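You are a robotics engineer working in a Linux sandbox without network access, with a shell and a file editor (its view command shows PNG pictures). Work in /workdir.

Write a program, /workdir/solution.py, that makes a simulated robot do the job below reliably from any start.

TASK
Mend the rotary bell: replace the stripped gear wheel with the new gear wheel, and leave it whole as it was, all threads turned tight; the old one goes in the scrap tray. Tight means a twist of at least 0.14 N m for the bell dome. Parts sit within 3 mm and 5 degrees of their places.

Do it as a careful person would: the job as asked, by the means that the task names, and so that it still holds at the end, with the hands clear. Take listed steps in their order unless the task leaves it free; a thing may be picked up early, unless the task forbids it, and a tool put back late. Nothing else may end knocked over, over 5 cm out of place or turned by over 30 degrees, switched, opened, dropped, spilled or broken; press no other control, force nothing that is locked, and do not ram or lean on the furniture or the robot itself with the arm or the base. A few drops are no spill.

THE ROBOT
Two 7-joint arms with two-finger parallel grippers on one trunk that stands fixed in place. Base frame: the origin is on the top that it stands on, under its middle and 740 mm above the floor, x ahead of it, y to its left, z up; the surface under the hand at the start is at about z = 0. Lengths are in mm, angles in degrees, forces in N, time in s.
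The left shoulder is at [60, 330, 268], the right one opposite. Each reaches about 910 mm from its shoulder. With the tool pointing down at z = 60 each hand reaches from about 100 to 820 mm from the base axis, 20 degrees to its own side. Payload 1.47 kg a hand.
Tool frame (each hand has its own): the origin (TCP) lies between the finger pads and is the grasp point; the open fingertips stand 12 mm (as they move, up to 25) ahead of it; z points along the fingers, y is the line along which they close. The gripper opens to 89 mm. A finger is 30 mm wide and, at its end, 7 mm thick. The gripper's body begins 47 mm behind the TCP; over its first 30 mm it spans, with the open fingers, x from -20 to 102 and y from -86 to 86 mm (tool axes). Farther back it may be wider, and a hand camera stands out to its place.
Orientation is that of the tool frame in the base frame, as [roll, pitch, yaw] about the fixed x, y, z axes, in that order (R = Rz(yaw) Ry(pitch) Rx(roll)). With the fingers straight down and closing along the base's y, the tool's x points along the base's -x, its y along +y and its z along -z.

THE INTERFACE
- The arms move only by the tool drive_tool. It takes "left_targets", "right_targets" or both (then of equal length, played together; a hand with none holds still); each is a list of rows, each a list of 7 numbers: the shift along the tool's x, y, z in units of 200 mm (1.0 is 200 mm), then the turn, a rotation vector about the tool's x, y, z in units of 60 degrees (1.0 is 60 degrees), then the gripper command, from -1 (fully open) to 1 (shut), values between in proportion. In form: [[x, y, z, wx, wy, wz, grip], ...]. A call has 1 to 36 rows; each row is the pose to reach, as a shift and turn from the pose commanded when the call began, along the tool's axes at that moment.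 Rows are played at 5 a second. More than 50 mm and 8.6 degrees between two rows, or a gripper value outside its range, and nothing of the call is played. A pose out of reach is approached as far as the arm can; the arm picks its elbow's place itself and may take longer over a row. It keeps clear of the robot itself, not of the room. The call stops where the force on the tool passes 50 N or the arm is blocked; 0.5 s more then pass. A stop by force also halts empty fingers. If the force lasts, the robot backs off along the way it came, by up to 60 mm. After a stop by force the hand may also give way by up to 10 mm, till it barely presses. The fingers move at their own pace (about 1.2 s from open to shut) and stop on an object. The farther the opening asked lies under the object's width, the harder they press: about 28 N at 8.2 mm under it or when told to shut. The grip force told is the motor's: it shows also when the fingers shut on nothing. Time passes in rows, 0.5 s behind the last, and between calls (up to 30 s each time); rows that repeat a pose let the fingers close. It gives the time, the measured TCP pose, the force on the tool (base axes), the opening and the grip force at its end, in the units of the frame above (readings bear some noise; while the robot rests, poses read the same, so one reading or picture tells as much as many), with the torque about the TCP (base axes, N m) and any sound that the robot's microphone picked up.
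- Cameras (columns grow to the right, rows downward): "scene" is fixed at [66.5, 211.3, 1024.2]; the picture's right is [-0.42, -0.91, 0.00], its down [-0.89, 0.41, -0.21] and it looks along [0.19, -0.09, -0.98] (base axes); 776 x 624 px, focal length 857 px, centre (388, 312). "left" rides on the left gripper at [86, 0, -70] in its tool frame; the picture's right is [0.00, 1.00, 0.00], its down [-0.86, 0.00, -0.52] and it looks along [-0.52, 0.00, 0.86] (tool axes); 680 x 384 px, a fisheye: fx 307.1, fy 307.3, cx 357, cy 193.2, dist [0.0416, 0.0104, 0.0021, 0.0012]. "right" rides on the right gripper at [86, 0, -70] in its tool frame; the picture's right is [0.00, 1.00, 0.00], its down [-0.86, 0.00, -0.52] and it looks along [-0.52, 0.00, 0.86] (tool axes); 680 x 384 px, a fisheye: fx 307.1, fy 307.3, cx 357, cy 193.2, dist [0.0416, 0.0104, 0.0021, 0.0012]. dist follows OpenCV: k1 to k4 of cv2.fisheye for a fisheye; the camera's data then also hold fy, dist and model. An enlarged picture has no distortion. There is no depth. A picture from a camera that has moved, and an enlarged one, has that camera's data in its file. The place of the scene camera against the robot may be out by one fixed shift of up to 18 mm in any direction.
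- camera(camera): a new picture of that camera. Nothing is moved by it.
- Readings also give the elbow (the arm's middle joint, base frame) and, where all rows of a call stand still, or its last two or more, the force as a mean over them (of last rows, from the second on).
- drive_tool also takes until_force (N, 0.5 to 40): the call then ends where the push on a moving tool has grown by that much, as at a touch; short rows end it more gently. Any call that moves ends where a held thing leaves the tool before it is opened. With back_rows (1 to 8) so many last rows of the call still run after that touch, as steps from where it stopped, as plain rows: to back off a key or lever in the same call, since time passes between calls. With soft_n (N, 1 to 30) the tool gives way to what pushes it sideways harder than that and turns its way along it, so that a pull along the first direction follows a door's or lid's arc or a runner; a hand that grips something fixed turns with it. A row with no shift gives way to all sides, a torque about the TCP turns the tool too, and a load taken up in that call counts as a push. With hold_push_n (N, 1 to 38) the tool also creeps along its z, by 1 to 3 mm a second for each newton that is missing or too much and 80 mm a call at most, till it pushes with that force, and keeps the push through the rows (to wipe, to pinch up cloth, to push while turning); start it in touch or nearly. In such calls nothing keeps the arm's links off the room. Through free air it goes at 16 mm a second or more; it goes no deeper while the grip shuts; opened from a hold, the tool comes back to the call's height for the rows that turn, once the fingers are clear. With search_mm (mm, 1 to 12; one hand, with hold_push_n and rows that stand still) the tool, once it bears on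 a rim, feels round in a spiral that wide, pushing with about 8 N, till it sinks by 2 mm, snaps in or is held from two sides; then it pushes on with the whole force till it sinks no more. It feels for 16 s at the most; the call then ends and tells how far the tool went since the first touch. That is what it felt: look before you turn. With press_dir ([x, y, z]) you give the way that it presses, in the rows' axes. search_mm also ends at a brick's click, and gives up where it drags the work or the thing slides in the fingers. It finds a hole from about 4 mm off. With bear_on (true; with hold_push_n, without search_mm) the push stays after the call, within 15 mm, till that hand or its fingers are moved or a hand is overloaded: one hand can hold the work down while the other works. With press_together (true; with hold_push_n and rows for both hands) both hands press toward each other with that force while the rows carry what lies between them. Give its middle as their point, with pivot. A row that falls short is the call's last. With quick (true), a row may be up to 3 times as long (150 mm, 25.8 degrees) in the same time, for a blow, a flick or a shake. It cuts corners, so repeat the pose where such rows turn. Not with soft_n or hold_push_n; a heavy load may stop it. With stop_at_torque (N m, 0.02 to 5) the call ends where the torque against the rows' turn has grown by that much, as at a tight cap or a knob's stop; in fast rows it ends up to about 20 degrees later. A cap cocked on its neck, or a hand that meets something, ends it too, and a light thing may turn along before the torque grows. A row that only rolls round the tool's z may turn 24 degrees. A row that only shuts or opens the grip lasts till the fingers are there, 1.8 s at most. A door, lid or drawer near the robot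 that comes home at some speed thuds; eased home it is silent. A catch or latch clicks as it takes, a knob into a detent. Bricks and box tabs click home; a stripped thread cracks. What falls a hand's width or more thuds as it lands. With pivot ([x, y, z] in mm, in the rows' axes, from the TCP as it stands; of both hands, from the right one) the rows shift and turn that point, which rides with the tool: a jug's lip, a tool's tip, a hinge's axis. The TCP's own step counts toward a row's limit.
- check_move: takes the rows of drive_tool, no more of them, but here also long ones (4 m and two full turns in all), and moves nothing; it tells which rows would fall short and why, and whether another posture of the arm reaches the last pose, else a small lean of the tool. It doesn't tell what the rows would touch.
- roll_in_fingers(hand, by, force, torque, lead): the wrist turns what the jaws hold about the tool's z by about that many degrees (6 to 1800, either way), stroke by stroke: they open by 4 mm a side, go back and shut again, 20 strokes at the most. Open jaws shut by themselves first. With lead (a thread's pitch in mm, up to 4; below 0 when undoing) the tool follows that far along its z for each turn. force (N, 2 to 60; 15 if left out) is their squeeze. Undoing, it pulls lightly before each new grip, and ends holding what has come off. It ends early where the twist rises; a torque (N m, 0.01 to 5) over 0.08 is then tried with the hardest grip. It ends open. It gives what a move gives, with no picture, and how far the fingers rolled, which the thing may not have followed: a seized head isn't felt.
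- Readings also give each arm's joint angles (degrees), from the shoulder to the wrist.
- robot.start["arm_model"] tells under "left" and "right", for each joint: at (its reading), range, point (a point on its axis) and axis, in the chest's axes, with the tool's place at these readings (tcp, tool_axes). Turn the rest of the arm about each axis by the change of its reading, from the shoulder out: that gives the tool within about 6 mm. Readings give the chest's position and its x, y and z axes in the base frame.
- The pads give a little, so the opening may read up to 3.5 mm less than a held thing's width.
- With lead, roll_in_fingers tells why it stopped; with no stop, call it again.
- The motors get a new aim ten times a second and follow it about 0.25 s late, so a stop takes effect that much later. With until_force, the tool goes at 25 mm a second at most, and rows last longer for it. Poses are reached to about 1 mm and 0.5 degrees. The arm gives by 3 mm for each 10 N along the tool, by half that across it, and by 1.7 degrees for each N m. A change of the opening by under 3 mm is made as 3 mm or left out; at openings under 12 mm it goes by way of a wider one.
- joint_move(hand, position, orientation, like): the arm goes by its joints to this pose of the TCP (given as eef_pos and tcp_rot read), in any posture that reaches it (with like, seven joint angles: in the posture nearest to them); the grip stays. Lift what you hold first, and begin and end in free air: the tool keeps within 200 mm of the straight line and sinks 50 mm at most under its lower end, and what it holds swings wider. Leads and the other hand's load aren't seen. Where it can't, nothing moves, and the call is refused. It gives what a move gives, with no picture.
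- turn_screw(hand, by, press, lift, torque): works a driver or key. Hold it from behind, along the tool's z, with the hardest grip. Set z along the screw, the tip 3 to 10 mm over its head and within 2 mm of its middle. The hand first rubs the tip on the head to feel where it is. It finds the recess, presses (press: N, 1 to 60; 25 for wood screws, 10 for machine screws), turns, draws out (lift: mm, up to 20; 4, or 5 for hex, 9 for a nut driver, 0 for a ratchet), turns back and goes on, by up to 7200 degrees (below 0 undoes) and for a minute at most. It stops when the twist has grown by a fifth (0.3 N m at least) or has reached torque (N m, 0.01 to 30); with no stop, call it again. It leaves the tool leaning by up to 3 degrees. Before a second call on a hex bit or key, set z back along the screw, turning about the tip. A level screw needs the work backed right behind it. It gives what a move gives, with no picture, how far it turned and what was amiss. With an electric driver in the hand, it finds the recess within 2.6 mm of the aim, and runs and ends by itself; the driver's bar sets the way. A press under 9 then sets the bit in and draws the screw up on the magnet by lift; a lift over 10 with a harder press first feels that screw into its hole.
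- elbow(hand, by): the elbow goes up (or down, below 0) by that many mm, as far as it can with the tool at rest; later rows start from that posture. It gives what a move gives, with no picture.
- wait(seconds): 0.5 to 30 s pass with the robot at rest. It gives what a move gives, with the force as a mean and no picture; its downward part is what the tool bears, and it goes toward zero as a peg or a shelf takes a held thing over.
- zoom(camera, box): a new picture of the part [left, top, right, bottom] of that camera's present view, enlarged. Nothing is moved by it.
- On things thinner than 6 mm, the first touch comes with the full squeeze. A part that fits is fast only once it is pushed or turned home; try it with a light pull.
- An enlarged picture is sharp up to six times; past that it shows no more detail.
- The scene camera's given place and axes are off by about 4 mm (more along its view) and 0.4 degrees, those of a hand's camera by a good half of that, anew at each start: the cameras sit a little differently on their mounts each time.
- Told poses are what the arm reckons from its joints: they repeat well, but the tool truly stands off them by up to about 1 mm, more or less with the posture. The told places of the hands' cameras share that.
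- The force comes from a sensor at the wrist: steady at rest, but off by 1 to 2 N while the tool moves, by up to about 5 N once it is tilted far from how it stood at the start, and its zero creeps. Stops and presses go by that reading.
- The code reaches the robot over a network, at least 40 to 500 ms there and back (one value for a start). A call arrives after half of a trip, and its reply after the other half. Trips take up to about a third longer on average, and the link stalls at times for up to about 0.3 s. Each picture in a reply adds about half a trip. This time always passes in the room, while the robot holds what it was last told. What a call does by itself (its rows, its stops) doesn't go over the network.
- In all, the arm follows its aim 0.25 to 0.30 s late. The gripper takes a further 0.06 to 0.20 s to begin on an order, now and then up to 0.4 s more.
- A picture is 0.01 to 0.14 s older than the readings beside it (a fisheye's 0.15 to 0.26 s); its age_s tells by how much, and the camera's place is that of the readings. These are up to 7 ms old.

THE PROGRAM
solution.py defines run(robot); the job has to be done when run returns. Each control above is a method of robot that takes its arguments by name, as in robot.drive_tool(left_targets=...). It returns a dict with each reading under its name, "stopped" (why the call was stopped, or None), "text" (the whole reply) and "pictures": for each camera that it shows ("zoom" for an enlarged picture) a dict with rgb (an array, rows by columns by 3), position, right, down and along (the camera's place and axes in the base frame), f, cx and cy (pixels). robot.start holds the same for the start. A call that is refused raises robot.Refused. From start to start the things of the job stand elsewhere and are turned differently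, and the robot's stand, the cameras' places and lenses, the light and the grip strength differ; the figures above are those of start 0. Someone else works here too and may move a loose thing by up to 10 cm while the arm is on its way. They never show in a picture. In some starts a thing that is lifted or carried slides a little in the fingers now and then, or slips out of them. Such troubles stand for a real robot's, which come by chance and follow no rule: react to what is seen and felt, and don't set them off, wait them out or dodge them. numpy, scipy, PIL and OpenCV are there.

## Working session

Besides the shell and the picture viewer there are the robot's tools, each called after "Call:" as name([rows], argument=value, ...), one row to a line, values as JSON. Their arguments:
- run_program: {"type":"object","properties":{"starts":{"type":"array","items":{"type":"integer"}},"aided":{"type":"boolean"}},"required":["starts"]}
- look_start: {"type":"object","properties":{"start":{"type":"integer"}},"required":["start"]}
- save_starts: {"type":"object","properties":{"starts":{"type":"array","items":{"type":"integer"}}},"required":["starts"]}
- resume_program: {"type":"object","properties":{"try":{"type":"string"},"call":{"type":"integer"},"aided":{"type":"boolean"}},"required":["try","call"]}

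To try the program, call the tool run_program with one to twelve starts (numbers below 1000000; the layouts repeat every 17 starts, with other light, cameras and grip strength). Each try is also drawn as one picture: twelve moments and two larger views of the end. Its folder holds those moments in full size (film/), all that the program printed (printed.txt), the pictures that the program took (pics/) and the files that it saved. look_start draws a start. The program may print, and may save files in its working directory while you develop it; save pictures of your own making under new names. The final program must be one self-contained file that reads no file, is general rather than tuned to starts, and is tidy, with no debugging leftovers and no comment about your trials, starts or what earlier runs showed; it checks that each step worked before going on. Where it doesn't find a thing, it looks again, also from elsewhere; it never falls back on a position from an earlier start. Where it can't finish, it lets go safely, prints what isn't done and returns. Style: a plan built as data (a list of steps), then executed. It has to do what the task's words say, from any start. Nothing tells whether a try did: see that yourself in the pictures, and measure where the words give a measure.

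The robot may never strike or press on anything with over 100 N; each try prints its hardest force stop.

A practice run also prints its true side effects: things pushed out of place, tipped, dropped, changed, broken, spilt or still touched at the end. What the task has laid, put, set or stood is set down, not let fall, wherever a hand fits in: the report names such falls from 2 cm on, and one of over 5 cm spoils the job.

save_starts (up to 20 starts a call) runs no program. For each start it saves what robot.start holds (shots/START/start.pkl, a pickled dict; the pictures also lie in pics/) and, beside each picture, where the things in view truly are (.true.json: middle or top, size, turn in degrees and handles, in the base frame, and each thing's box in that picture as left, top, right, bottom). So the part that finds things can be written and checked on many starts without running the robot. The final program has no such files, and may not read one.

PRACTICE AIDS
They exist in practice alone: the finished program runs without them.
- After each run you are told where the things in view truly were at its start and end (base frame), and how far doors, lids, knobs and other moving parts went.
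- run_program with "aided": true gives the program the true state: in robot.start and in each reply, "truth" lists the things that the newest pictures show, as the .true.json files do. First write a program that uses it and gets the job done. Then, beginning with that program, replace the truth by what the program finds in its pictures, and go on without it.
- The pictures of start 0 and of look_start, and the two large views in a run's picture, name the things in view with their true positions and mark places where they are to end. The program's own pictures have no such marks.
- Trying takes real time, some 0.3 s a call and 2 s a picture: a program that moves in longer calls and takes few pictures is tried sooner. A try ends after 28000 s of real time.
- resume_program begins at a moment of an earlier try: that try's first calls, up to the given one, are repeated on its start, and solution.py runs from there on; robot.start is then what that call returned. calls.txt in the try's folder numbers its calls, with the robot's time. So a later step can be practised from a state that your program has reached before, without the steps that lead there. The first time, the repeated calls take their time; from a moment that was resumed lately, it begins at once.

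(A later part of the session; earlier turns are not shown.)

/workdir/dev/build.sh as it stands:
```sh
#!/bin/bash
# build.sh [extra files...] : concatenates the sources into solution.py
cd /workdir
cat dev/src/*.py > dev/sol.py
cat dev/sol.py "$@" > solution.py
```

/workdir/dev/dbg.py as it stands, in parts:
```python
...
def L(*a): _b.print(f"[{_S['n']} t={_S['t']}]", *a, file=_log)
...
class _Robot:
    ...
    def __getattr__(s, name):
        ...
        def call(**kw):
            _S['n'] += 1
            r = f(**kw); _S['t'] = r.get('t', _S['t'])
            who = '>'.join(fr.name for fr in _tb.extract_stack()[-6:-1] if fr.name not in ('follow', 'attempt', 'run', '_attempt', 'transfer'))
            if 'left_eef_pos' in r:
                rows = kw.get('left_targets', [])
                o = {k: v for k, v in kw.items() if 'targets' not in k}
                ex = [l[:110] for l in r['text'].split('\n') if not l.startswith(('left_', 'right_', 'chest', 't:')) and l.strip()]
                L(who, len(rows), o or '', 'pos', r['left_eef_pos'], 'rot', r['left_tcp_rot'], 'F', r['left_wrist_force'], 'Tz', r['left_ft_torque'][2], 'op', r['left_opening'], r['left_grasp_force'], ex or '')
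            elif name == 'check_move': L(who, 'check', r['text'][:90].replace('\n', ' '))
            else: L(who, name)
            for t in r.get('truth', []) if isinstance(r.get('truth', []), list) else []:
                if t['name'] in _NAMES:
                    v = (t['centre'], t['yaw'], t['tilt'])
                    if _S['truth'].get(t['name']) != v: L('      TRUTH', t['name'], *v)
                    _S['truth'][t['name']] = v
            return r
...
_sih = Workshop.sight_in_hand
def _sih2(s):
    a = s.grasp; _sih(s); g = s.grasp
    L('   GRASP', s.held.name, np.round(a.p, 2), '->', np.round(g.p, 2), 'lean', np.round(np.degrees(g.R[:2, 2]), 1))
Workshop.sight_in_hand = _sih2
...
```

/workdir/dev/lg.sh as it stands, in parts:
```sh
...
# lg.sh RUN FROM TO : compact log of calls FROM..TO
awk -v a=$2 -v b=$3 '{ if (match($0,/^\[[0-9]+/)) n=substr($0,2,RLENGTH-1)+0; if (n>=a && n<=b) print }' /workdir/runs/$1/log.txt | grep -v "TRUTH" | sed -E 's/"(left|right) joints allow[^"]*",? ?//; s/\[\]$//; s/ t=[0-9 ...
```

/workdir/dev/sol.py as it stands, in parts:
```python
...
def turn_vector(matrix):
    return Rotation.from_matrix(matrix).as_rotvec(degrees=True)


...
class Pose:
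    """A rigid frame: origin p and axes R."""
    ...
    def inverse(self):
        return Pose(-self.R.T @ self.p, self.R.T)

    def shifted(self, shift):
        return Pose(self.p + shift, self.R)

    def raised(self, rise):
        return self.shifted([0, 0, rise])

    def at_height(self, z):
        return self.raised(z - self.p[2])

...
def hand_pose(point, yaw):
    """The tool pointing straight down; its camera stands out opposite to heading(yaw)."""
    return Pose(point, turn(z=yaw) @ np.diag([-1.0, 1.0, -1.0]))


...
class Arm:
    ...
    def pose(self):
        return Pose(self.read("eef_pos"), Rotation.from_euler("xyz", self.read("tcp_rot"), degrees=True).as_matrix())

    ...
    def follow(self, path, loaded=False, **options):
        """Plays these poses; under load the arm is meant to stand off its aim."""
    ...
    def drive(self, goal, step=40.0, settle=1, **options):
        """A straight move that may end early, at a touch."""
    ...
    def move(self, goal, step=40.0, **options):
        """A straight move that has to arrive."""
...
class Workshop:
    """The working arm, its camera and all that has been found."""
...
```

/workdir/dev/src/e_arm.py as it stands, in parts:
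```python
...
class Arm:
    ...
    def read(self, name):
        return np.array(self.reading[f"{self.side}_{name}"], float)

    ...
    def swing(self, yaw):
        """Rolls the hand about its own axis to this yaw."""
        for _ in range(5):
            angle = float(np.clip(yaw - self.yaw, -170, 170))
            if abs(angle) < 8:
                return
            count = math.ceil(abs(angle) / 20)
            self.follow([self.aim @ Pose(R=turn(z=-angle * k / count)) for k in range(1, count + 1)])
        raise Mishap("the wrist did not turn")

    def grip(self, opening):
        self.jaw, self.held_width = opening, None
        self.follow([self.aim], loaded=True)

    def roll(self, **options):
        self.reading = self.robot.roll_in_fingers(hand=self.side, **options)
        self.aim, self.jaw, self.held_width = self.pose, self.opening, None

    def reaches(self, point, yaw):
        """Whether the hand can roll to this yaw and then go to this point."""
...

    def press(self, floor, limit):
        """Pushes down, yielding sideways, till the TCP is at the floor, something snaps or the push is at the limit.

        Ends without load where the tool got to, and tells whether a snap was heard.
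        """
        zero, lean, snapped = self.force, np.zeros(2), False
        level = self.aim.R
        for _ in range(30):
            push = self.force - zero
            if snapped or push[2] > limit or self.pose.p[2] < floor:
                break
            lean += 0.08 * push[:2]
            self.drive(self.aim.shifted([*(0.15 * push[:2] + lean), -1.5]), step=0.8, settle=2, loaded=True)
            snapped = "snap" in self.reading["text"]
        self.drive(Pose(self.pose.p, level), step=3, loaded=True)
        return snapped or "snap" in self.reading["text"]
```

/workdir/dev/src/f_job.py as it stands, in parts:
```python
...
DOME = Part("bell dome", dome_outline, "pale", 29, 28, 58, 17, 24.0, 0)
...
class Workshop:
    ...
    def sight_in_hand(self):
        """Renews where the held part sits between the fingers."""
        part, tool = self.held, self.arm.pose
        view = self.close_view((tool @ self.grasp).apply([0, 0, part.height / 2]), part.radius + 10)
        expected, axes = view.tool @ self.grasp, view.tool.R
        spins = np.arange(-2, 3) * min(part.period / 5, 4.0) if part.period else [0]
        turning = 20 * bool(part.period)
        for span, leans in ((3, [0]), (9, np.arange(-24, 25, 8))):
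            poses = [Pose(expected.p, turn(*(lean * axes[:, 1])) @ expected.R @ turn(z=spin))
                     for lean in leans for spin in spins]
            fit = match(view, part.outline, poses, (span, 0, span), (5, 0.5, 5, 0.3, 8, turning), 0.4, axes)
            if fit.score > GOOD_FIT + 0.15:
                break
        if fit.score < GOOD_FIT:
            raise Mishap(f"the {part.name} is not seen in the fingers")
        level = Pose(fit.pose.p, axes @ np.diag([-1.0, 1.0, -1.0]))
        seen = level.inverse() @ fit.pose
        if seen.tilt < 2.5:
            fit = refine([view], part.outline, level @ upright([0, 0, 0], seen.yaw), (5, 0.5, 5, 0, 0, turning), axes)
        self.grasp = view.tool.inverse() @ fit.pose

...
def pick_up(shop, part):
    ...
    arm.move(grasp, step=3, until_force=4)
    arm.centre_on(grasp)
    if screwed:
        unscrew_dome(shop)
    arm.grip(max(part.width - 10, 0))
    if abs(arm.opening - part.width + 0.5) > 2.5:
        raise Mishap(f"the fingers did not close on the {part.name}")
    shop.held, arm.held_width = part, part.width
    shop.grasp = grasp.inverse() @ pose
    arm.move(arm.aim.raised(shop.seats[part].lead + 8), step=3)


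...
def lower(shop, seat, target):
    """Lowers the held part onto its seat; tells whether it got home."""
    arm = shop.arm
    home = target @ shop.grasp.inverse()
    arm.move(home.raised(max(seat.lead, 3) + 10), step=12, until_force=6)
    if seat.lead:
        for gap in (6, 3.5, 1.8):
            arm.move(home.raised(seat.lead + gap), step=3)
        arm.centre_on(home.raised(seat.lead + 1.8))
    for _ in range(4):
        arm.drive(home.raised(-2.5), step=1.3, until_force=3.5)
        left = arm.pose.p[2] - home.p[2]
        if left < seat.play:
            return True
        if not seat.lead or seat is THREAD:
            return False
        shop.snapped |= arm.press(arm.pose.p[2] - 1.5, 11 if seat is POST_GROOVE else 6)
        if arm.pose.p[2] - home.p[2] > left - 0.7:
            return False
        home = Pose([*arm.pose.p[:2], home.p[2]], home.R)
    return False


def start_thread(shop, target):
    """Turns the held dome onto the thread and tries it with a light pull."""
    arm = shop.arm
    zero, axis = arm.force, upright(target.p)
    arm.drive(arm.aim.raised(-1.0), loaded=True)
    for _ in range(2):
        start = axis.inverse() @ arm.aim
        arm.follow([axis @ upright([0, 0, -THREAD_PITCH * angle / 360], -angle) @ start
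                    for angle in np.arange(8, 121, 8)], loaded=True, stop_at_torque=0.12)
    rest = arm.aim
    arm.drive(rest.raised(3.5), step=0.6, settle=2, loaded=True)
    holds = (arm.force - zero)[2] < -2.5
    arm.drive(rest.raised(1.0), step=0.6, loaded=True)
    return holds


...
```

```bash
cd /workdir; cat > dev/x_search.py <<'EOF'

def _run(robot):
    shop = Workshop(robot); arm = shop.arm
    arm.jaw = 10
    home = hand_pose([318.4, 104.75, 85.1], 89.6)
    for push, mm in ((4, 3), (2, 3)):
      for off in ((0.8, 0), (0, -1.2), (-1.2, 1.0), (2.0, 0.5)):
        L('### offset', off, push, mm)
        h = home.shifted([*off, 0])
        arm.move(h.raised(20), step=8); arm.move(h.raised(13), step=3)
        arm.drive(h, step=1.3, until_force=2)
        if arm.pose.p[2] > 88:
            arm.follow([arm.aim] * 2, loaded=True, hold_push_n=push, search_mm=mm)
            L(arm.reading['text'][-500:].replace('\n', ' | '))
            arm.aim = arm.pose
        arm.move(arm.aim.at_height(105), step=3)
EOF
dev/build.sh dev/dbg.py dev/x_search.py; sed -n 160,166p runs/020_start0/calls.txt | cut -c1-150
```

```text
160 345.6 s drive_tool
161 347.4 s drive_tool
162 347.4 s zoom
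163 347.9 s zoom
164 350.5 s drive_tool
165 351.7 s drive_tool
166 352.7 s drive_tool
```

Call:
resume_program(try="020_start0", call=164, aided=true)

```text
start 0: the program crashed; ended at 351 s after 0 calls; force stops 0; side effects: bell gear is still touched; picture: runs/021_start0/film.png
truly, at the start (base frame, mm): new gear wheel middle [189.0, 12.0, 6.0], turned -35.0 degrees; bell dome middle [318.0, 120.0, 74.0], turned -90.0 degrees; bell scrap top [278.0, -78.0, 4.0], turned 83.0 degrees; bell parts board middle [388.0, 290.0, 10.0], turned -90.0 degrees; bell leaflet middle [584.0, 202.0, 133.0], turned -100.0 degrees; scrap tray middle [278.0, -78.0, 13.0], turned 83.0 degrees; thumb lever middle [296.0, 136.0, 56.0], turned to -0.0 degrees (shut 0.0, open 24.0); blue plug middle [387.0, -188.0, 6.0], turned 90.0 degrees; blue plug middle [387.0, -252.0, 6.0], turned 90.0 degrees; blue lead middle [288.0, -220.0, 3.0]; black plug middle [387.0, -298.0, 6.0], turned 90.0 degrees; pedal ball race middle [328.0, 650.0, 23.0], turned -90.0 degrees; black lead middle [288.0, -330.0, 3.0]; black plug middle [387.0, -362.0, 6.0], turned 90.0 degrees; pedal ball race middle [265.0, 643.0, 23.0], turned -90.0 degrees
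truly, at the end (base frame, mm): new gear wheel middle [318.0, 105.0, 82.0], turned -35.0 degrees; bell striker middle [389.0, 332.0, 19.0], turned -89.0 degrees; retaining collar middle [389.0, 278.0, 14.0], turned -91.0 degrees; bell dome middle [208.0, 110.0, 14.0], turned -166.0 degrees; stripped gear wheel middle [278.0, -80.0, 10.0], turned -16.0 degrees; bell scrap top [278.0, -78.0, 4.0], turned 83.0 degrees; thumb lever middle [296.0, 136.0, 56.0], turned to -0.0 degrees (shut 0.0, open 24.0); scrap tray middle [278.0, -78.0, 13.0], turned 83.0 degrees; bell parts board middle [388.0, 289.0, 10.0], turned -90.0 degrees; bell leaflet middle [584.0, 202.0, 133.0], turned -100.0 degrees; blue plug middle [387.0, -188.0, 6.0], turned 90.0 degrees; blue lead middle [288.0, -220.0, 3.0]; white plug middle [387.0, -407.0, 6.0], turned 90.0 degrees; blue plug middle [387.0, -252.0, 6.0], turned 90.0 degrees; black lead middle [288.0, -330.0, 3.0]; black plug middle [387.0, -362.0, 6.0], turned 90.0 degrees
truly, parts that move: thumb lever turns from 0 (shut) to 24 (open) degrees: -0 at the start, -0 to -0 on the way, -0 at the end
Traceback (most recent call last):
  File "solution.py", line 1269, in run
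    try: _run(_Robot(robot))
         ~~~~^^^^^^^^^^^^^^^
  File "solution.py", line 1274, in _run
    shop = Workshop(robot); arm = shop.arm
  File "solution.py", line 681, in __init__
    self.lens = View(robot.start["pictures"]["left"], self.correction, self.arm.opening)
                     ~~~~~~~~~~~~~~~~~~~~~~~^^^^^^^^
KeyError: 'left'
```

```bash
cd /workdir; sed -i 's|self.lens = View(robot.start\["pictures"\]\["left"\], self.correction, self.arm.opening)|self.lens = self.wide_view()|' dev/src/f_job.py; dev/build.sh dev/dbg.py dev/x_search.py
```

```text
(no output)
```

Call:
resume_program(try="020_start0", call=164, aided=true)

```text
start 0: the program ran to its end; ended at 457 s after 42 calls; force stops 0; side effects: bell gear is still touched; picture: runs/022_start0/film.png
truly, at the start (base frame, mm): new gear wheel middle [189.0, 12.0, 6.0], turned -35.0 degrees; bell dome middle [318.0, 120.0, 74.0], turned -90.0 degrees; bell scrap top [278.0, -78.0, 4.0], turned 83.0 degrees; bell parts board middle [388.0, 290.0, 10.0], turned -90.0 degrees; bell leaflet middle [584.0, 202.0, 133.0], turned -100.0 degrees; scrap tray middle [278.0, -78.0, 13.0], turned 83.0 degrees; thumb lever middle [296.0, 136.0, 56.0], turned to -0.0 degrees (shut 0.0, open 24.0); blue plug middle [387.0, -188.0, 6.0], turned 90.0 degrees; blue plug middle [387.0, -252.0, 6.0], turned 90.0 degrees; blue lead middle [288.0, -220.0, 3.0]; black plug middle [387.0, -298.0, 6.0], turned 90.0 degrees; pedal ball race middle [328.0, 650.0, 23.0], turned -90.0 degrees; black lead middle [288.0, -330.0, 3.0]; black plug middle [387.0, -362.0, 6.0], turned 90.0 degrees; pedal ball race middle [265.0, 643.0, 23.0], turned -90.0 degrees
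truly, at the end (base frame, mm): new gear wheel middle [318.0, 106.0, 80.0], turned -24.0 degrees; bell striker middle [389.0, 332.0, 19.0], turned -89.0 degrees; retaining collar middle [389.0, 278.0, 14.0], turned -91.0 degrees; bell dome middle [208.0, 110.0, 14.0], turned -166.0 degrees; stripped gear wheel middle [278.0, -80.0, 10.0], turned -16.0 degrees; bell scrap top [278.0, -78.0, 4.0], turned 83.0 degrees; thumb lever middle [296.0, 136.0, 56.0], turned to -0.0 degrees (shut 0.0, open 24.0); scrap tray middle [278.0, -78.0, 13.0], turned 83.0 degrees; bell parts board middle [388.0, 289.0, 10.0], turned -90.0 degrees; bell leaflet middle [584.0, 202.0, 133.0], turned -100.0 degrees; blue plug middle [387.0, -188.0, 6.0], turned 90.0 degrees; blue lead middle [288.0, -220.0, 3.0]; white plug middle [387.0, -407.0, 6.0], turned 90.0 degrees; blue plug middle [387.0, -252.0, 6.0], turned 90.0 degrees; black lead middle [288.0, -330.0, 3.0]; black plug middle [387.0, -362.0, 6.0], turned 90.0 degrees
truly, parts that move: thumb lever turns from 0 (shut) to 24 (open) degrees: -0 at the start, -0 to -0 on the way, -0 at the end
calls 42 t 457.2
```

```bash
cd /workdir; cat runs/022_start0/log.txt | sed -E 's/"(left|right) joints allow[^"]*",? ?//; s/\[\]$//; s/>move>drive/>mv/; s/_run>//; s/ +/ /g; s/left_joint angles.*chest axes[^|]*//' | cut -c1-420
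```

```text
[1 t=0] <module>>__init__>wide_view camera
[1 t=0] TRUTH new gear wheel [318.0, 105.0, 82.0] -35.0 0
[1 t=0] TRUTH bell striker [389.0, 332.0, 19.0] -89.0 0
[1 t=0] TRUTH retaining collar [389.0, 278.0, 14.0] -91.0 0
[1 t=0] TRUTH bell dome [208.0, 110.0, 14.0] -166.0 0
[1 t=0] TRUTH stripped gear wheel [278.0, -80.0, 10.0] -16.0 0
[1 t=0] TRUTH scrap tray [278.0, -78.0, 13.0] 83.0 0
[1 t=0] TRUTH bell parts board [388.0, 289.0, 10.0] -90.0 0
[1 t=0] ### offset (0.8, 0) 4 3
[2 t=351.7] mv 2 pos [319.5, 104.3, 104.8] rot [180.0, 0.2, -90.0] F [0.2, 0.1, 0.1] Tz 0.01 op 19.1 25.1 
[2 t=351.7] TRUTH new gear wheel [319.0, 105.0, 80.0] -35.0 1
[3 t=353.1] mv 4 pos [319.3, 104.6, 97.7] rot [-180.0, 0.2, -90.5] F [0.2, 0.3, 0.0] Tz 0.01 op 19.1 25.1 
[3 t=353.1] TRUTH new gear wheel [319.0, 105.0, 73.0] -35.0 1
[4 t=354.4] <module>>drive 11 {'until_force': 2} pos [319.4, 104.3, 95.8] rot [-180.0, 0.3, -90.5] F [0.1, 0.1, 0.2] Tz 0.01 op 19.1 25.3 ['stopped in row 4 (left hand): the force on the tool changed by as much as was asked; the commanded pose now li']
[4 t=354.4] TRUTH new gear wheel [319.0, 105.0, 71.0] -35.0 1
[5 t=358.9] _run_code><module>>_run 2 {'hold_push_n': 4, 'search_mm': 3} pos [318.1, 105.0, 85.4] rot [179.9, 0.3, -90.5] F [0.2, 0.4, 0.5] Tz 0.02 op 19.1 24.6 ['the left tool went since the first touch: [-1.2, 0.4, -10.4]', 'stopped in row 2 (left hand): it sank and bears again, or is held from two sides; the commanded pose is now th']
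[5 t=358.9] TRUTH new gear wheel [318.0, 105.0, 61.0] -35.0 1
[5 t=358.9] 1] | right_opening: 88.8 | right_grasp_force: 0.1 | right_joint angles: [49.1, -75.6, -37.2, 128.7, -40.9, 116.6, -162.7] | right_elbow: [-95.0, -558.0, 381.1] | left joints allow a turn about the tool's z of: [120.0, -270.0] | the left tool went since the first touch: [-1.2, 0.4, -10.4] | chest position: [-0.1, 0.0, 268.0] | chest axes: [[1.0, 0.0, 0.0], [0.0, 1.0, 0.0], [0.0, 0.0, 1.0]] | stopped in row
[6 t=361.1] mv 8 pos [318.3, 105.3, 104.8] rot [-180.0, 0.3, -90.5] F [-0.1, 0.4, 0.1] Tz 0.0 op 19.1 25.0 
[6 t=361.1] TRUTH new gear wheel [318.0, 106.0, 80.0] -35.0 1
[6 t=361.1] ### offset (0, -1.2) 4 3
[7 t=362.1] mv 2 pos [318.6, 103.4, 104.4] rot [179.9, 0.3, -90.5] F [0.3, 0.2, 0.0] Tz 0.0 op 19.1 24.8 
[7 t=362.1] TRUTH new gear wheel [318.0, 104.0, 80.0] -35.0 1
[8 t=363.5] mv 4 pos [318.6, 103.2, 98.5] rot [-179.8, -0.4, -90.5] F [0.2, 0.4, 0.1] Tz 0.01 op 19.1 25.0 
[8 t=363.5] TRUTH new gear wheel [319.0, 104.0, 74.0] -35.0 1
[9 t=364.9] <module>>drive 12 {'until_force': 2} pos [318.9, 103.2, 96.1] rot [-179.8, -0.4, -90.5] F [0.2, 0.3, 0.5] Tz 0.02 op 19.1 24.8 ['stopped in row 4 (left hand): the force on the tool changed by as much as was asked; the commanded pose now li']
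[9 t=364.9] TRUTH new gear wheel [319.0, 103.0, 72.0] -35.0 0
[10 t=369.1] _run_code><module>>_run 2 {'hold_push_n': 4, 'search_mm': 3} pos [318.2, 105.0, 85.4] rot [179.5, -0.1, -90.4] F [0.0, 0.3, 0.7] Tz 0.02 op 19.1 24.7 ['the left tool went since the first touch: [-1.0, 2.1, -11.0]', 'stopped in row 2 (left hand): it sank and bears again, or is held from two sides; the commanded pose is now th']
[10 t=369.1] TRUTH new gear wheel [318.0, 105.0, 61.0] -35.0 0
[10 t=369.1] 1] | right_opening: 88.8 | right_grasp_force: 0.0 | right_joint angles: [49.1, -75.6, -37.2, 128.7, -40.9, 116.6, -162.7] | right_elbow: [-95.0, -558.0, 381.1] | left joints allow a turn about the tool's z of: [120.0, -270.0] | the left tool went since the first touch: [-1.0, 2.1, -11.0] | chest position: [-0.1, 0.0, 268.0] | chest axes: [[1.0, 0.0, 0.0], [0.0, 1.0, 0.0], [0.0, 0.0, 1.0]] | stopped in ro
[11 t=371.4] mv 8 pos [318.5, 104.9, 104.8] rot [179.6, -0.1, -90.4] F [0.2, 0.1, -0.3] Tz 0.0 op 19.1 24.7 
[11 t=371.4] TRUTH new gear wheel [318.0, 105.0, 80.0] -35.0 0
[11 t=371.4] ### offset (-1.2, 1.0) 4 3
[12 t=372.4] mv 2 pos [317.2, 105.4, 104.9] rot [-180.0, -0.3, -90.4] F [0.4, 0.3, 0.1] Tz 0.0 op 19.1 25.0 
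[12 t=372.4] TRUTH new gear wheel [317.0, 106.0, 80.0] -35.0 0
[13 t=373.8] mv 4 pos [317.2, 105.7, 98.2] rot [-179.8, 0.2, -90.4] F [0.4, 0.4, 0.2] Tz 0.01 op 19.1 25.1 
[13 t=373.8] TRUTH new gear wheel [317.0, 106.0, 73.0] -35.0 1
[14 t=375.8] <module>>drive 12 {'until_force': 2} pos [317.8, 105.3, 92.3] rot [-179.7, 0.1, -90.4] F [1.5, -0.5, -0.9] Tz 0.02 op 19.1 24.5 ['stopped in row 7 (left hand): the force on the tool changed by as much as was asked; the commanded pose now li']
[14 t=375.8] TRUTH new gear wheel [318.0, 106.0, 68.0] -35.0 1
[15 t=394.6] _run_code><module>>_run 2 {'hold_push_n': 4, 'search_mm': 3} pos [318.8, 104.9, 85.0] rot [179.3, 0.4, -90.9] F [-2.3, 9.0, 7.4] Tz -0.02 op 18.5 23.1 ['the left tool went since the first touch: [1.0, -0.6, -0.3]']
[15 t=394.6] TRUTH new gear wheel [318.0, 105.0, 61.0] -25.0 1
[15 t=394.6] 0.0, 180.0] | right_wrist_force: [0.1, 0.3, 0.3] | right_mean force: [0.19, 0.22, 0.46] | right_ft_torque: [-0.05, 0.01, -0.01] | right_opening: 88.8 | right_grasp_force: 0.1 | right_joint angles: [49.1, -75.6, -37.2, 128.7, -40.9, 116.6, -162.7] | right_elbow: [-95.0, -558.0, 381.1] | left joints allow a turn about the tool's z of: [120.0, -270.0] | the left tool went since the first touch: [1.0, -0.6, 
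[16 t=396.9] mv 8 pos [318.9, 100.6, 104.2] rot [179.7, 0.1, -91.2] F [0.2, 0.2, -0.2] Tz 0.01 op 18.5 22.6 
[16 t=396.9] TRUTH new gear wheel [319.0, 101.0, 80.0] -25.0 1
[17 t=398.1] mv 3 pos [319.9, 105.1, 105.1] rot [179.2, 0.3, -91.2] F [0.5, 0.0, 0.3] Tz 0.01 op 18.5 22.4 
[17 t=398.1] TRUTH new gear wheel [319.0, 105.0, 81.0] -25.0 1
[17 t=398.1] ### offset (2.0, 0.5) 4 3
[18 t=399.1] mv 2 pos [320.4, 105.0, 104.7] rot [179.9, 0.0, -90.2] F [-0.1, 0.5, -0.1] Tz 0.01 op 18.5 22.9 
[18 t=399.1] TRUTH new gear wheel [320.0, 105.0, 80.0] -24.0 1
[19 t=400.5] mv 4 pos [320.2, 105.4, 97.8] rot [179.9, 0.0, -90.2] F [0.1, 0.3, 0.4] Tz 0.01 op 18.5 23.0 
[19 t=400.5] TRUTH new gear wheel [320.0, 106.0, 73.0] -24.0 1
[20 t=401.9] <module>>drive 11 {'until_force': 2} pos [320.5, 105.4, 95.9] rot [179.9, 0.0, -90.2] F [0.2, 0.5, 0.4] Tz 0.01 op 18.5 22.9 ['stopped in row 4 (left hand): the force on the tool changed by as much as was asked; the commanded pose now li']
[20 t=401.9] TRUTH new gear wheel [320.0, 105.0, 72.0] -24.0 1
[21 t=407.0] _run_code><module>>_run 2 {'hold_push_n': 4, 'search_mm': 3} pos [317.9, 105.4, 84.9] rot [179.8, 0.0, -90.2] F [0.1, 0.3, 0.4] Tz 0.01 op 18.5 23.1 ['the left tool went since the first touch: [-2.8, 0.2, -10.9]', 'stopped in row 2 (left hand): it sank and bears again, or is held from two sides; the commanded pose is now th']
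[21 t=407.0] TRUTH new gear wheel [318.0, 105.0, 61.0] -24.0 1
[21 t=407.0] 1] | right_opening: 88.8 | right_grasp_force: 0.1 | right_joint angles: [49.1, -75.6, -37.2, 128.7, -40.9, 116.6, -162.7] | right_elbow: [-95.0, -558.0, 381.1] | left joints allow a turn about the tool's z of: [120.0, -270.0] | the left tool went since the first touch: [-2.8, 0.2, -10.9] | chest position: [-0.1, 0.0, 268.0] | chest axes: [[1.0, 0.0, 0.0], [0.0, 1.0, 0.0], [0.0, 0.0, 1.0]] | stopped in ro
[22 t=409.2] mv 8 pos [317.9, 105.1, 105.0] rot [179.9, 0.0, -90.2] F [0.1, 0.1, -0.3] Tz 0.01 op 18.5 22.6 
[22 t=409.2] TRUTH new gear wheel [318.0, 105.0, 81.0] -24.0 1
[22 t=409.2] ### offset (0.8, 0) 2 3
[23 t=410.2] mv 2 pos [318.9, 104.6, 104.9] rot [179.9, 0.0, -90.2] F [0.2, 0.0, -0.2] Tz 0.01 op 18.5 23.0 
[23 t=410.2] TRUTH new gear wheel [319.0, 105.0, 80.0] -24.0 1
[24 t=411.6] mv 4 pos [319.2, 104.3, 97.9] rot [-179.7, -0.2, -90.7] F [0.0, 0.2, -0.1] Tz 0.01 op 18.5 22.5 
[24 t=411.6] TRUTH new gear wheel [319.0, 104.0, 74.0] -25.0 1
[25 t=413.0] <module>>drive 11 {'until_force': 2} pos [319.6, 104.8, 95.8] rot [-179.7, -0.2, -90.7] F [-0.1, 0.6, 0.2] Tz 0.01 op 18.5 22.0 ['stopped in row 4 (left hand): the force on the tool changed by as much as was asked; the commanded pose now li']
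[25 t=413.0] TRUTH new gear wheel [319.0, 105.0, 71.0] -25.0 1
[26 t=419.6] _run_code><module>>_run 2 {'hold_push_n': 2, 'search_mm': 3} pos [318.1, 105.5, 85.1] rot [179.2, 0.3, -90.3] F [1.1, 0.1, 0.9] Tz 0.02 op 18.5 22.1 ['the left tool went since the first touch: [-1.4, 0.8, -10.7]', 'stopped in row 2 (left hand): it sank and bears again, or is held from two sides; the commanded pose is now th']
[26 t=419.6] TRUTH new gear wheel [318.0, 106.0, 61.0] -24.0 1
[26 t=419.6] 1] | right_opening: 88.8 | right_grasp_force: 0.0 | right_joint angles: [49.1, -75.6, -37.2, 128.7, -40.8, 116.6, -162.7] | right_elbow: [-95.0, -558.0, 381.1] | left joints allow a turn about the tool's z of: [120.0, -270.0] | the left tool went since the first touch: [-1.4, 0.8, -10.7] | chest position: [-0.1, 0.0, 268.0] | chest axes: [[1.0, 0.0, 0.0], [0.0, 1.0, 0.0], [0.0, 0.0, 1.0]] | stopped in ro
[27 t=421.8] mv 8 pos [317.9, 105.5, 104.9] rot [179.2, 0.3, -90.3] F [0.5, 0.2, 0.1] Tz 0.0 op 18.5 23.4 
[27 t=421.8] TRUTH new gear wheel [317.0, 106.0, 80.0] -24.0 1
[27 t=421.8] ### offset (0, -1.2) 2 3
[28 t=422.8] mv 2 pos [318.5, 103.8, 104.5] rot [-179.9, -0.1, -90.3] F [0.4, 0.4, -0.1] Tz 0.01 op 18.5 22.9 
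[28 t=422.8] TRUTH new gear wheel [318.0, 104.0, 80.0] -24.0 1
[29 t=424.2] mv 4 pos [318.0, 103.9, 99.0] rot [-179.9, -0.1, -90.3] F [0.4, 0.1, -0.1] Tz 0.01 op 18.5 23.4 
[29 t=424.2] TRUTH new gear wheel [318.0, 104.0, 75.0] -24.0 1
[30 t=425.6] <module>>drive 12 {'until_force': 2} pos [318.7, 103.8, 95.8] rot [-179.9, -0.1, -90.3] F [0.5, 0.4, 0.4] Tz 0.01 op 18.5 22.9 ['stopped in row 4 (left hand): the force on the tool changed by as much as was asked; the commanded pose now li']
[30 t=425.6] TRUTH new gear wheel [319.0, 104.0, 71.0] -24.0 1
[31 t=432.4] _run_code><module>>_run 2 {'hold_push_n': 2, 'search_mm': 3} pos [317.9, 105.5, 84.9] rot [-179.9, -0.1, -90.3] F [0.2, 0.5, 0.5] Tz 0.01 op 18.5 22.9 ['the left tool went since the first touch: [-0.7, 1.6, -10.7]', 'stopped in row 2 (left hand): it sank and bears again, or is held from two sides; the commanded pose is now th']
[31 t=432.4] TRUTH new gear wheel [318.0, 105.0, 61.0] -24.0 1
[31 t=432.4] 1] | right_opening: 88.8 | right_grasp_force: 0.1 | right_joint angles: [49.1, -75.6, -37.2, 128.7, -40.9, 116.6, -162.7] | right_elbow: [-95.0, -558.0, 381.1] | left joints allow a turn about the tool's z of: [120.0, -270.0] | the left tool went since the first touch: [-0.7, 1.6, -10.7] | chest position: [-0.1, 0.0, 268.0] | chest axes: [[1.0, 0.0, 0.0], [0.0, 1.0, 0.0], [0.0, 0.0, 1.0]] | stopped in ro
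[32 t=434.6] mv 8 pos [317.9, 105.1, 105.1] rot [-179.9, -0.1, -90.3] F [0.4, 0.4, 0.1] Tz 0.0 op 18.5 22.6 
[32 t=434.6] TRUTH new gear wheel [318.0, 105.0, 81.0] -24.0 1
[32 t=434.6] ### offset (-1.2, 1.0) 2 3
[33 t=435.6] mv 2 pos [317.8, 105.2, 104.9] rot [-179.9, -0.1, -90.3] F [0.3, 0.3, 0.4] Tz 0.0 op 18.5 22.4 
[33 t=435.6] TRUTH new gear wheel [318.0, 105.0, 80.0] -24.0 1
[34 t=437.2] mv 4 pos [317.2, 105.6, 98.1] rot [-179.9, -0.1, -90.3] F [0.2, 0.7, 0.3] Tz 0.01 op 18.5 23.0 
[34 t=437.2] TRUTH new gear wheel [317.0, 106.0, 74.0] -24.0 1
[35 t=439.1] <module>>drive 12 {'until_force': 2} pos [317.5, 105.9, 93.2] rot [-179.9, -0.2, -90.3] F [1.5, -0.4, -0.2] Tz 0.01 op 18.5 23.1 ['stopped in row 6 (left hand): the force on the tool changed by as much as was asked; the commanded pose now li']
[35 t=439.1] TRUTH new gear wheel [318.0, 106.0, 69.0] -24.0 1
[36 t=442.6] _run_code><module>>_run 2 {'hold_push_n': 2, 'search_mm': 3} pos [318.1, 105.7, 85.0] rot [179.8, 0.0, -90.3] F [0.4, 0.3, 0.4] Tz 0.01 op 18.5 22.7 ['the left tool went since the first touch: [0.4, -0.2, -6.5]', 'stopped in row 2 (left hand): it sank and bears again, or is held from two sides; the commanded pose is now th']
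[36 t=442.6] TRUTH new gear wheel [318.0, 106.0, 61.0] -24.0 1
[36 t=442.6] 01] | right_opening: 88.8 | right_grasp_force: 0.1 | right_joint angles: [49.1, -75.6, -37.2, 128.7, -40.8, 116.6, -162.7] | right_elbow: [-95.0, -558.2, 380.8] | left joints allow a turn about the tool's z of: [120.0, -270.0] | the left tool went since the first touch: [0.4, -0.2, -6.5] | chest position: [-0.1, 0.0, 268.0] | chest axes: [[1.0, 0.0, 0.0], [0.0, 1.0, 0.0], [0.0, 0.0, 1.0]] | stopped in ro
[37 t=444.8] mv 8 pos [317.6, 105.8, 105.2] rot [179.8, 0.0, -90.3] F [0.4, 0.2, 0.0] Tz 0.0 op 18.5 23.0 
[37 t=444.8] TRUTH new gear wheel [317.0, 106.0, 81.0] -24.0 1
[37 t=444.8] ### offset (2.0, 0.5) 2 3
[38 t=445.9] mv 2 pos [321.4, 105.2, 105.1] rot [179.8, 0.0, -90.3] F [0.3, 0.4, 0.1] Tz 0.0 op 18.5 23.5 
[38 t=445.9] TRUTH new gear wheel [321.0, 105.0, 81.0] -24.0 1
[39 t=447.3] mv 4 pos [319.8, 105.4, 97.5] rot [179.8, 0.0, -90.3] F [0.2, 0.5, 0.0] Tz 0.01 op 18.5 23.0 
[39 t=447.3] TRUTH new gear wheel [320.0, 106.0, 73.0] -24.0 1
[40 t=448.6] <module>>drive 11 {'until_force': 2} pos [320.3, 105.0, 96.0] rot [179.8, 0.0, -90.3] F [0.7, 0.2, 0.5] Tz 0.0 op 18.5 23.2 ['stopped in row 4 (left hand): the force on the tool changed by as much as was asked; the commanded pose now li']
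[40 t=448.6] TRUTH new gear wheel [320.0, 105.0, 72.0] -24.0 1
[41 t=455.0] _run_code><module>>_run 2 {'hold_push_n': 2, 'search_mm': 3} pos [318.1, 105.4, 85.1] rot [-180.0, 0.0, -90.4] F [0.4, 0.2, 0.3] Tz 0.01 op 18.5 23.3 ['the left tool went since the first touch: [-2.5, 0.4, -11.0]', 'stopped in row 2 (left hand): it sank and bears again, or is held from two sides; the commanded pose is now th']
[41 t=455.0] TRUTH new gear wheel [318.0, 106.0, 61.0] -24.0 1
[41 t=455.0] 2] | right_opening: 88.8 | right_grasp_force: 0.1 | right_joint angles: [49.1, -75.6, -37.2, 128.7, -40.8, 116.6, -162.7] | right_elbow: [-95.0, -556.9, 381.0] | left joints allow a turn about the tool's z of: [120.0, -270.0] | the left tool went since the first touch: [-2.5, 0.4, -11.0] | chest position: [-0.1, 0.0, 268.0] | chest axes: [[1.0, 0.0, 0.0], [0.0, 1.0, 0.0], [0.0, 0.0, 1.0]] | stopped in ro
[42 t=457.2] mv 8 pos [317.8, 105.5, 104.4] rot [-180.0, -0.1, -90.4] F [0.4, 0.4, -0.2] Tz 0.0 op 18.5 22.8 
[42 t=457.2] TRUTH new gear wheel [318.0, 106.0, 80.0] -24.0 1
```

```bash
cd /workdir; python - <<'EOF'
import re
p='dev/src/f_job.py'; s=open(p).read()
old=s[s.index("    for _ in range(4):\n        arm.drive(home.raised(-2.5)"):s.index("def start_thread")]
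new='''    for _ in range(5):
        arm.drive(home.raised(-2.5), step=1.3, until_force=3)
        left = arm.pose.p[2] - home.p[2]
        if left < seat.play or not seat.lead:
            break
        arm.press(arm.pose.p[2] - 1.5, 3)
        if arm.pose.p[2] - home.p[2] > left - 0.7:
            if left < seat.lead - 4:
                break
            arm.feel_for_hole()
            if arm.pose.p[2] - home.p[2] > left - 0.7:
                break
        home = Pose([*arm.pose.p[:2], home.p[2]], home.R)
    return arm.pose.p[2] - home.p[2] < seat.play


'''
s=s.replace(old,new)
s=s.replace("shop.grasp = grasp.inverse() @ pose\n","shop.grasp = grasp.inverse() @ pose if screwed else arm.pose.inverse() @ pose\n")
s=s.replace("        if seen.tilt < 2.5:\n","        if part is DOME and seen.tilt < 3.5:\n")
open(p,'w').write(s)
p='dev/src/e_arm.py'; s=open(p).read()
s=s.replace('''    def press(self''','''    def feel_for_hole(self):
        """Lets the held part feel round on a rim till it sinks, then takes the load off."""
        level = self.aim.R
        self.follow([self.aim] * 2, loaded=True, hold_push_n=4, search_mm=3)
        self.drive(Pose(self.pose.p, level), step=3, loaded=True)

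    def press(self''')
open(p,'w').write(s)
p='dev/dbg.py'; s=open(p).read()
s=s.replace("ex = [l[:110] for l in r['text'].split('\\n') if not l.startswith(('left_', 'right_', 'chest', 't:')) and l.strip()]",
"ex = [l.replace(' (left hand)', '').replace('the force on the tool changed by as much as was asked', 'TOUCH').replace(\"; the commanded pose now lies\", ';;').split(';;')[0][:170] for l in r['text'].split('\\n') if not l.startswith(('left_', 'right_', 'chest', 't:', 'left joints', 'right joints')) and l.strip()]")
s=s.replace("""    a = s.grasp; _sih(s); g = s.grasp
    L('   GRASP', s.held.name, np.round(a.p, 2), '->', np.round(g.p, 2), 'lean', np.round(np.degrees(g.R[:2, 2]), 1))""",
"""    a = s.grasp; _sih(s); g = s.grasp
    L('   GRASP', s.held.name, np.round(a.p, 2), '->', np.round(g.p, 2), 'lean', np.round(np.degrees(g.R[:2, 2]), 1), 'turn', np.round(turn_vector(g.R @ a.R.T), 1))""")
open(p,'w').write(s)
EOF
dev/build.sh dev/dbg.py; python -c "import solution"; rm -f log.txt
```

```text
(no output)
```

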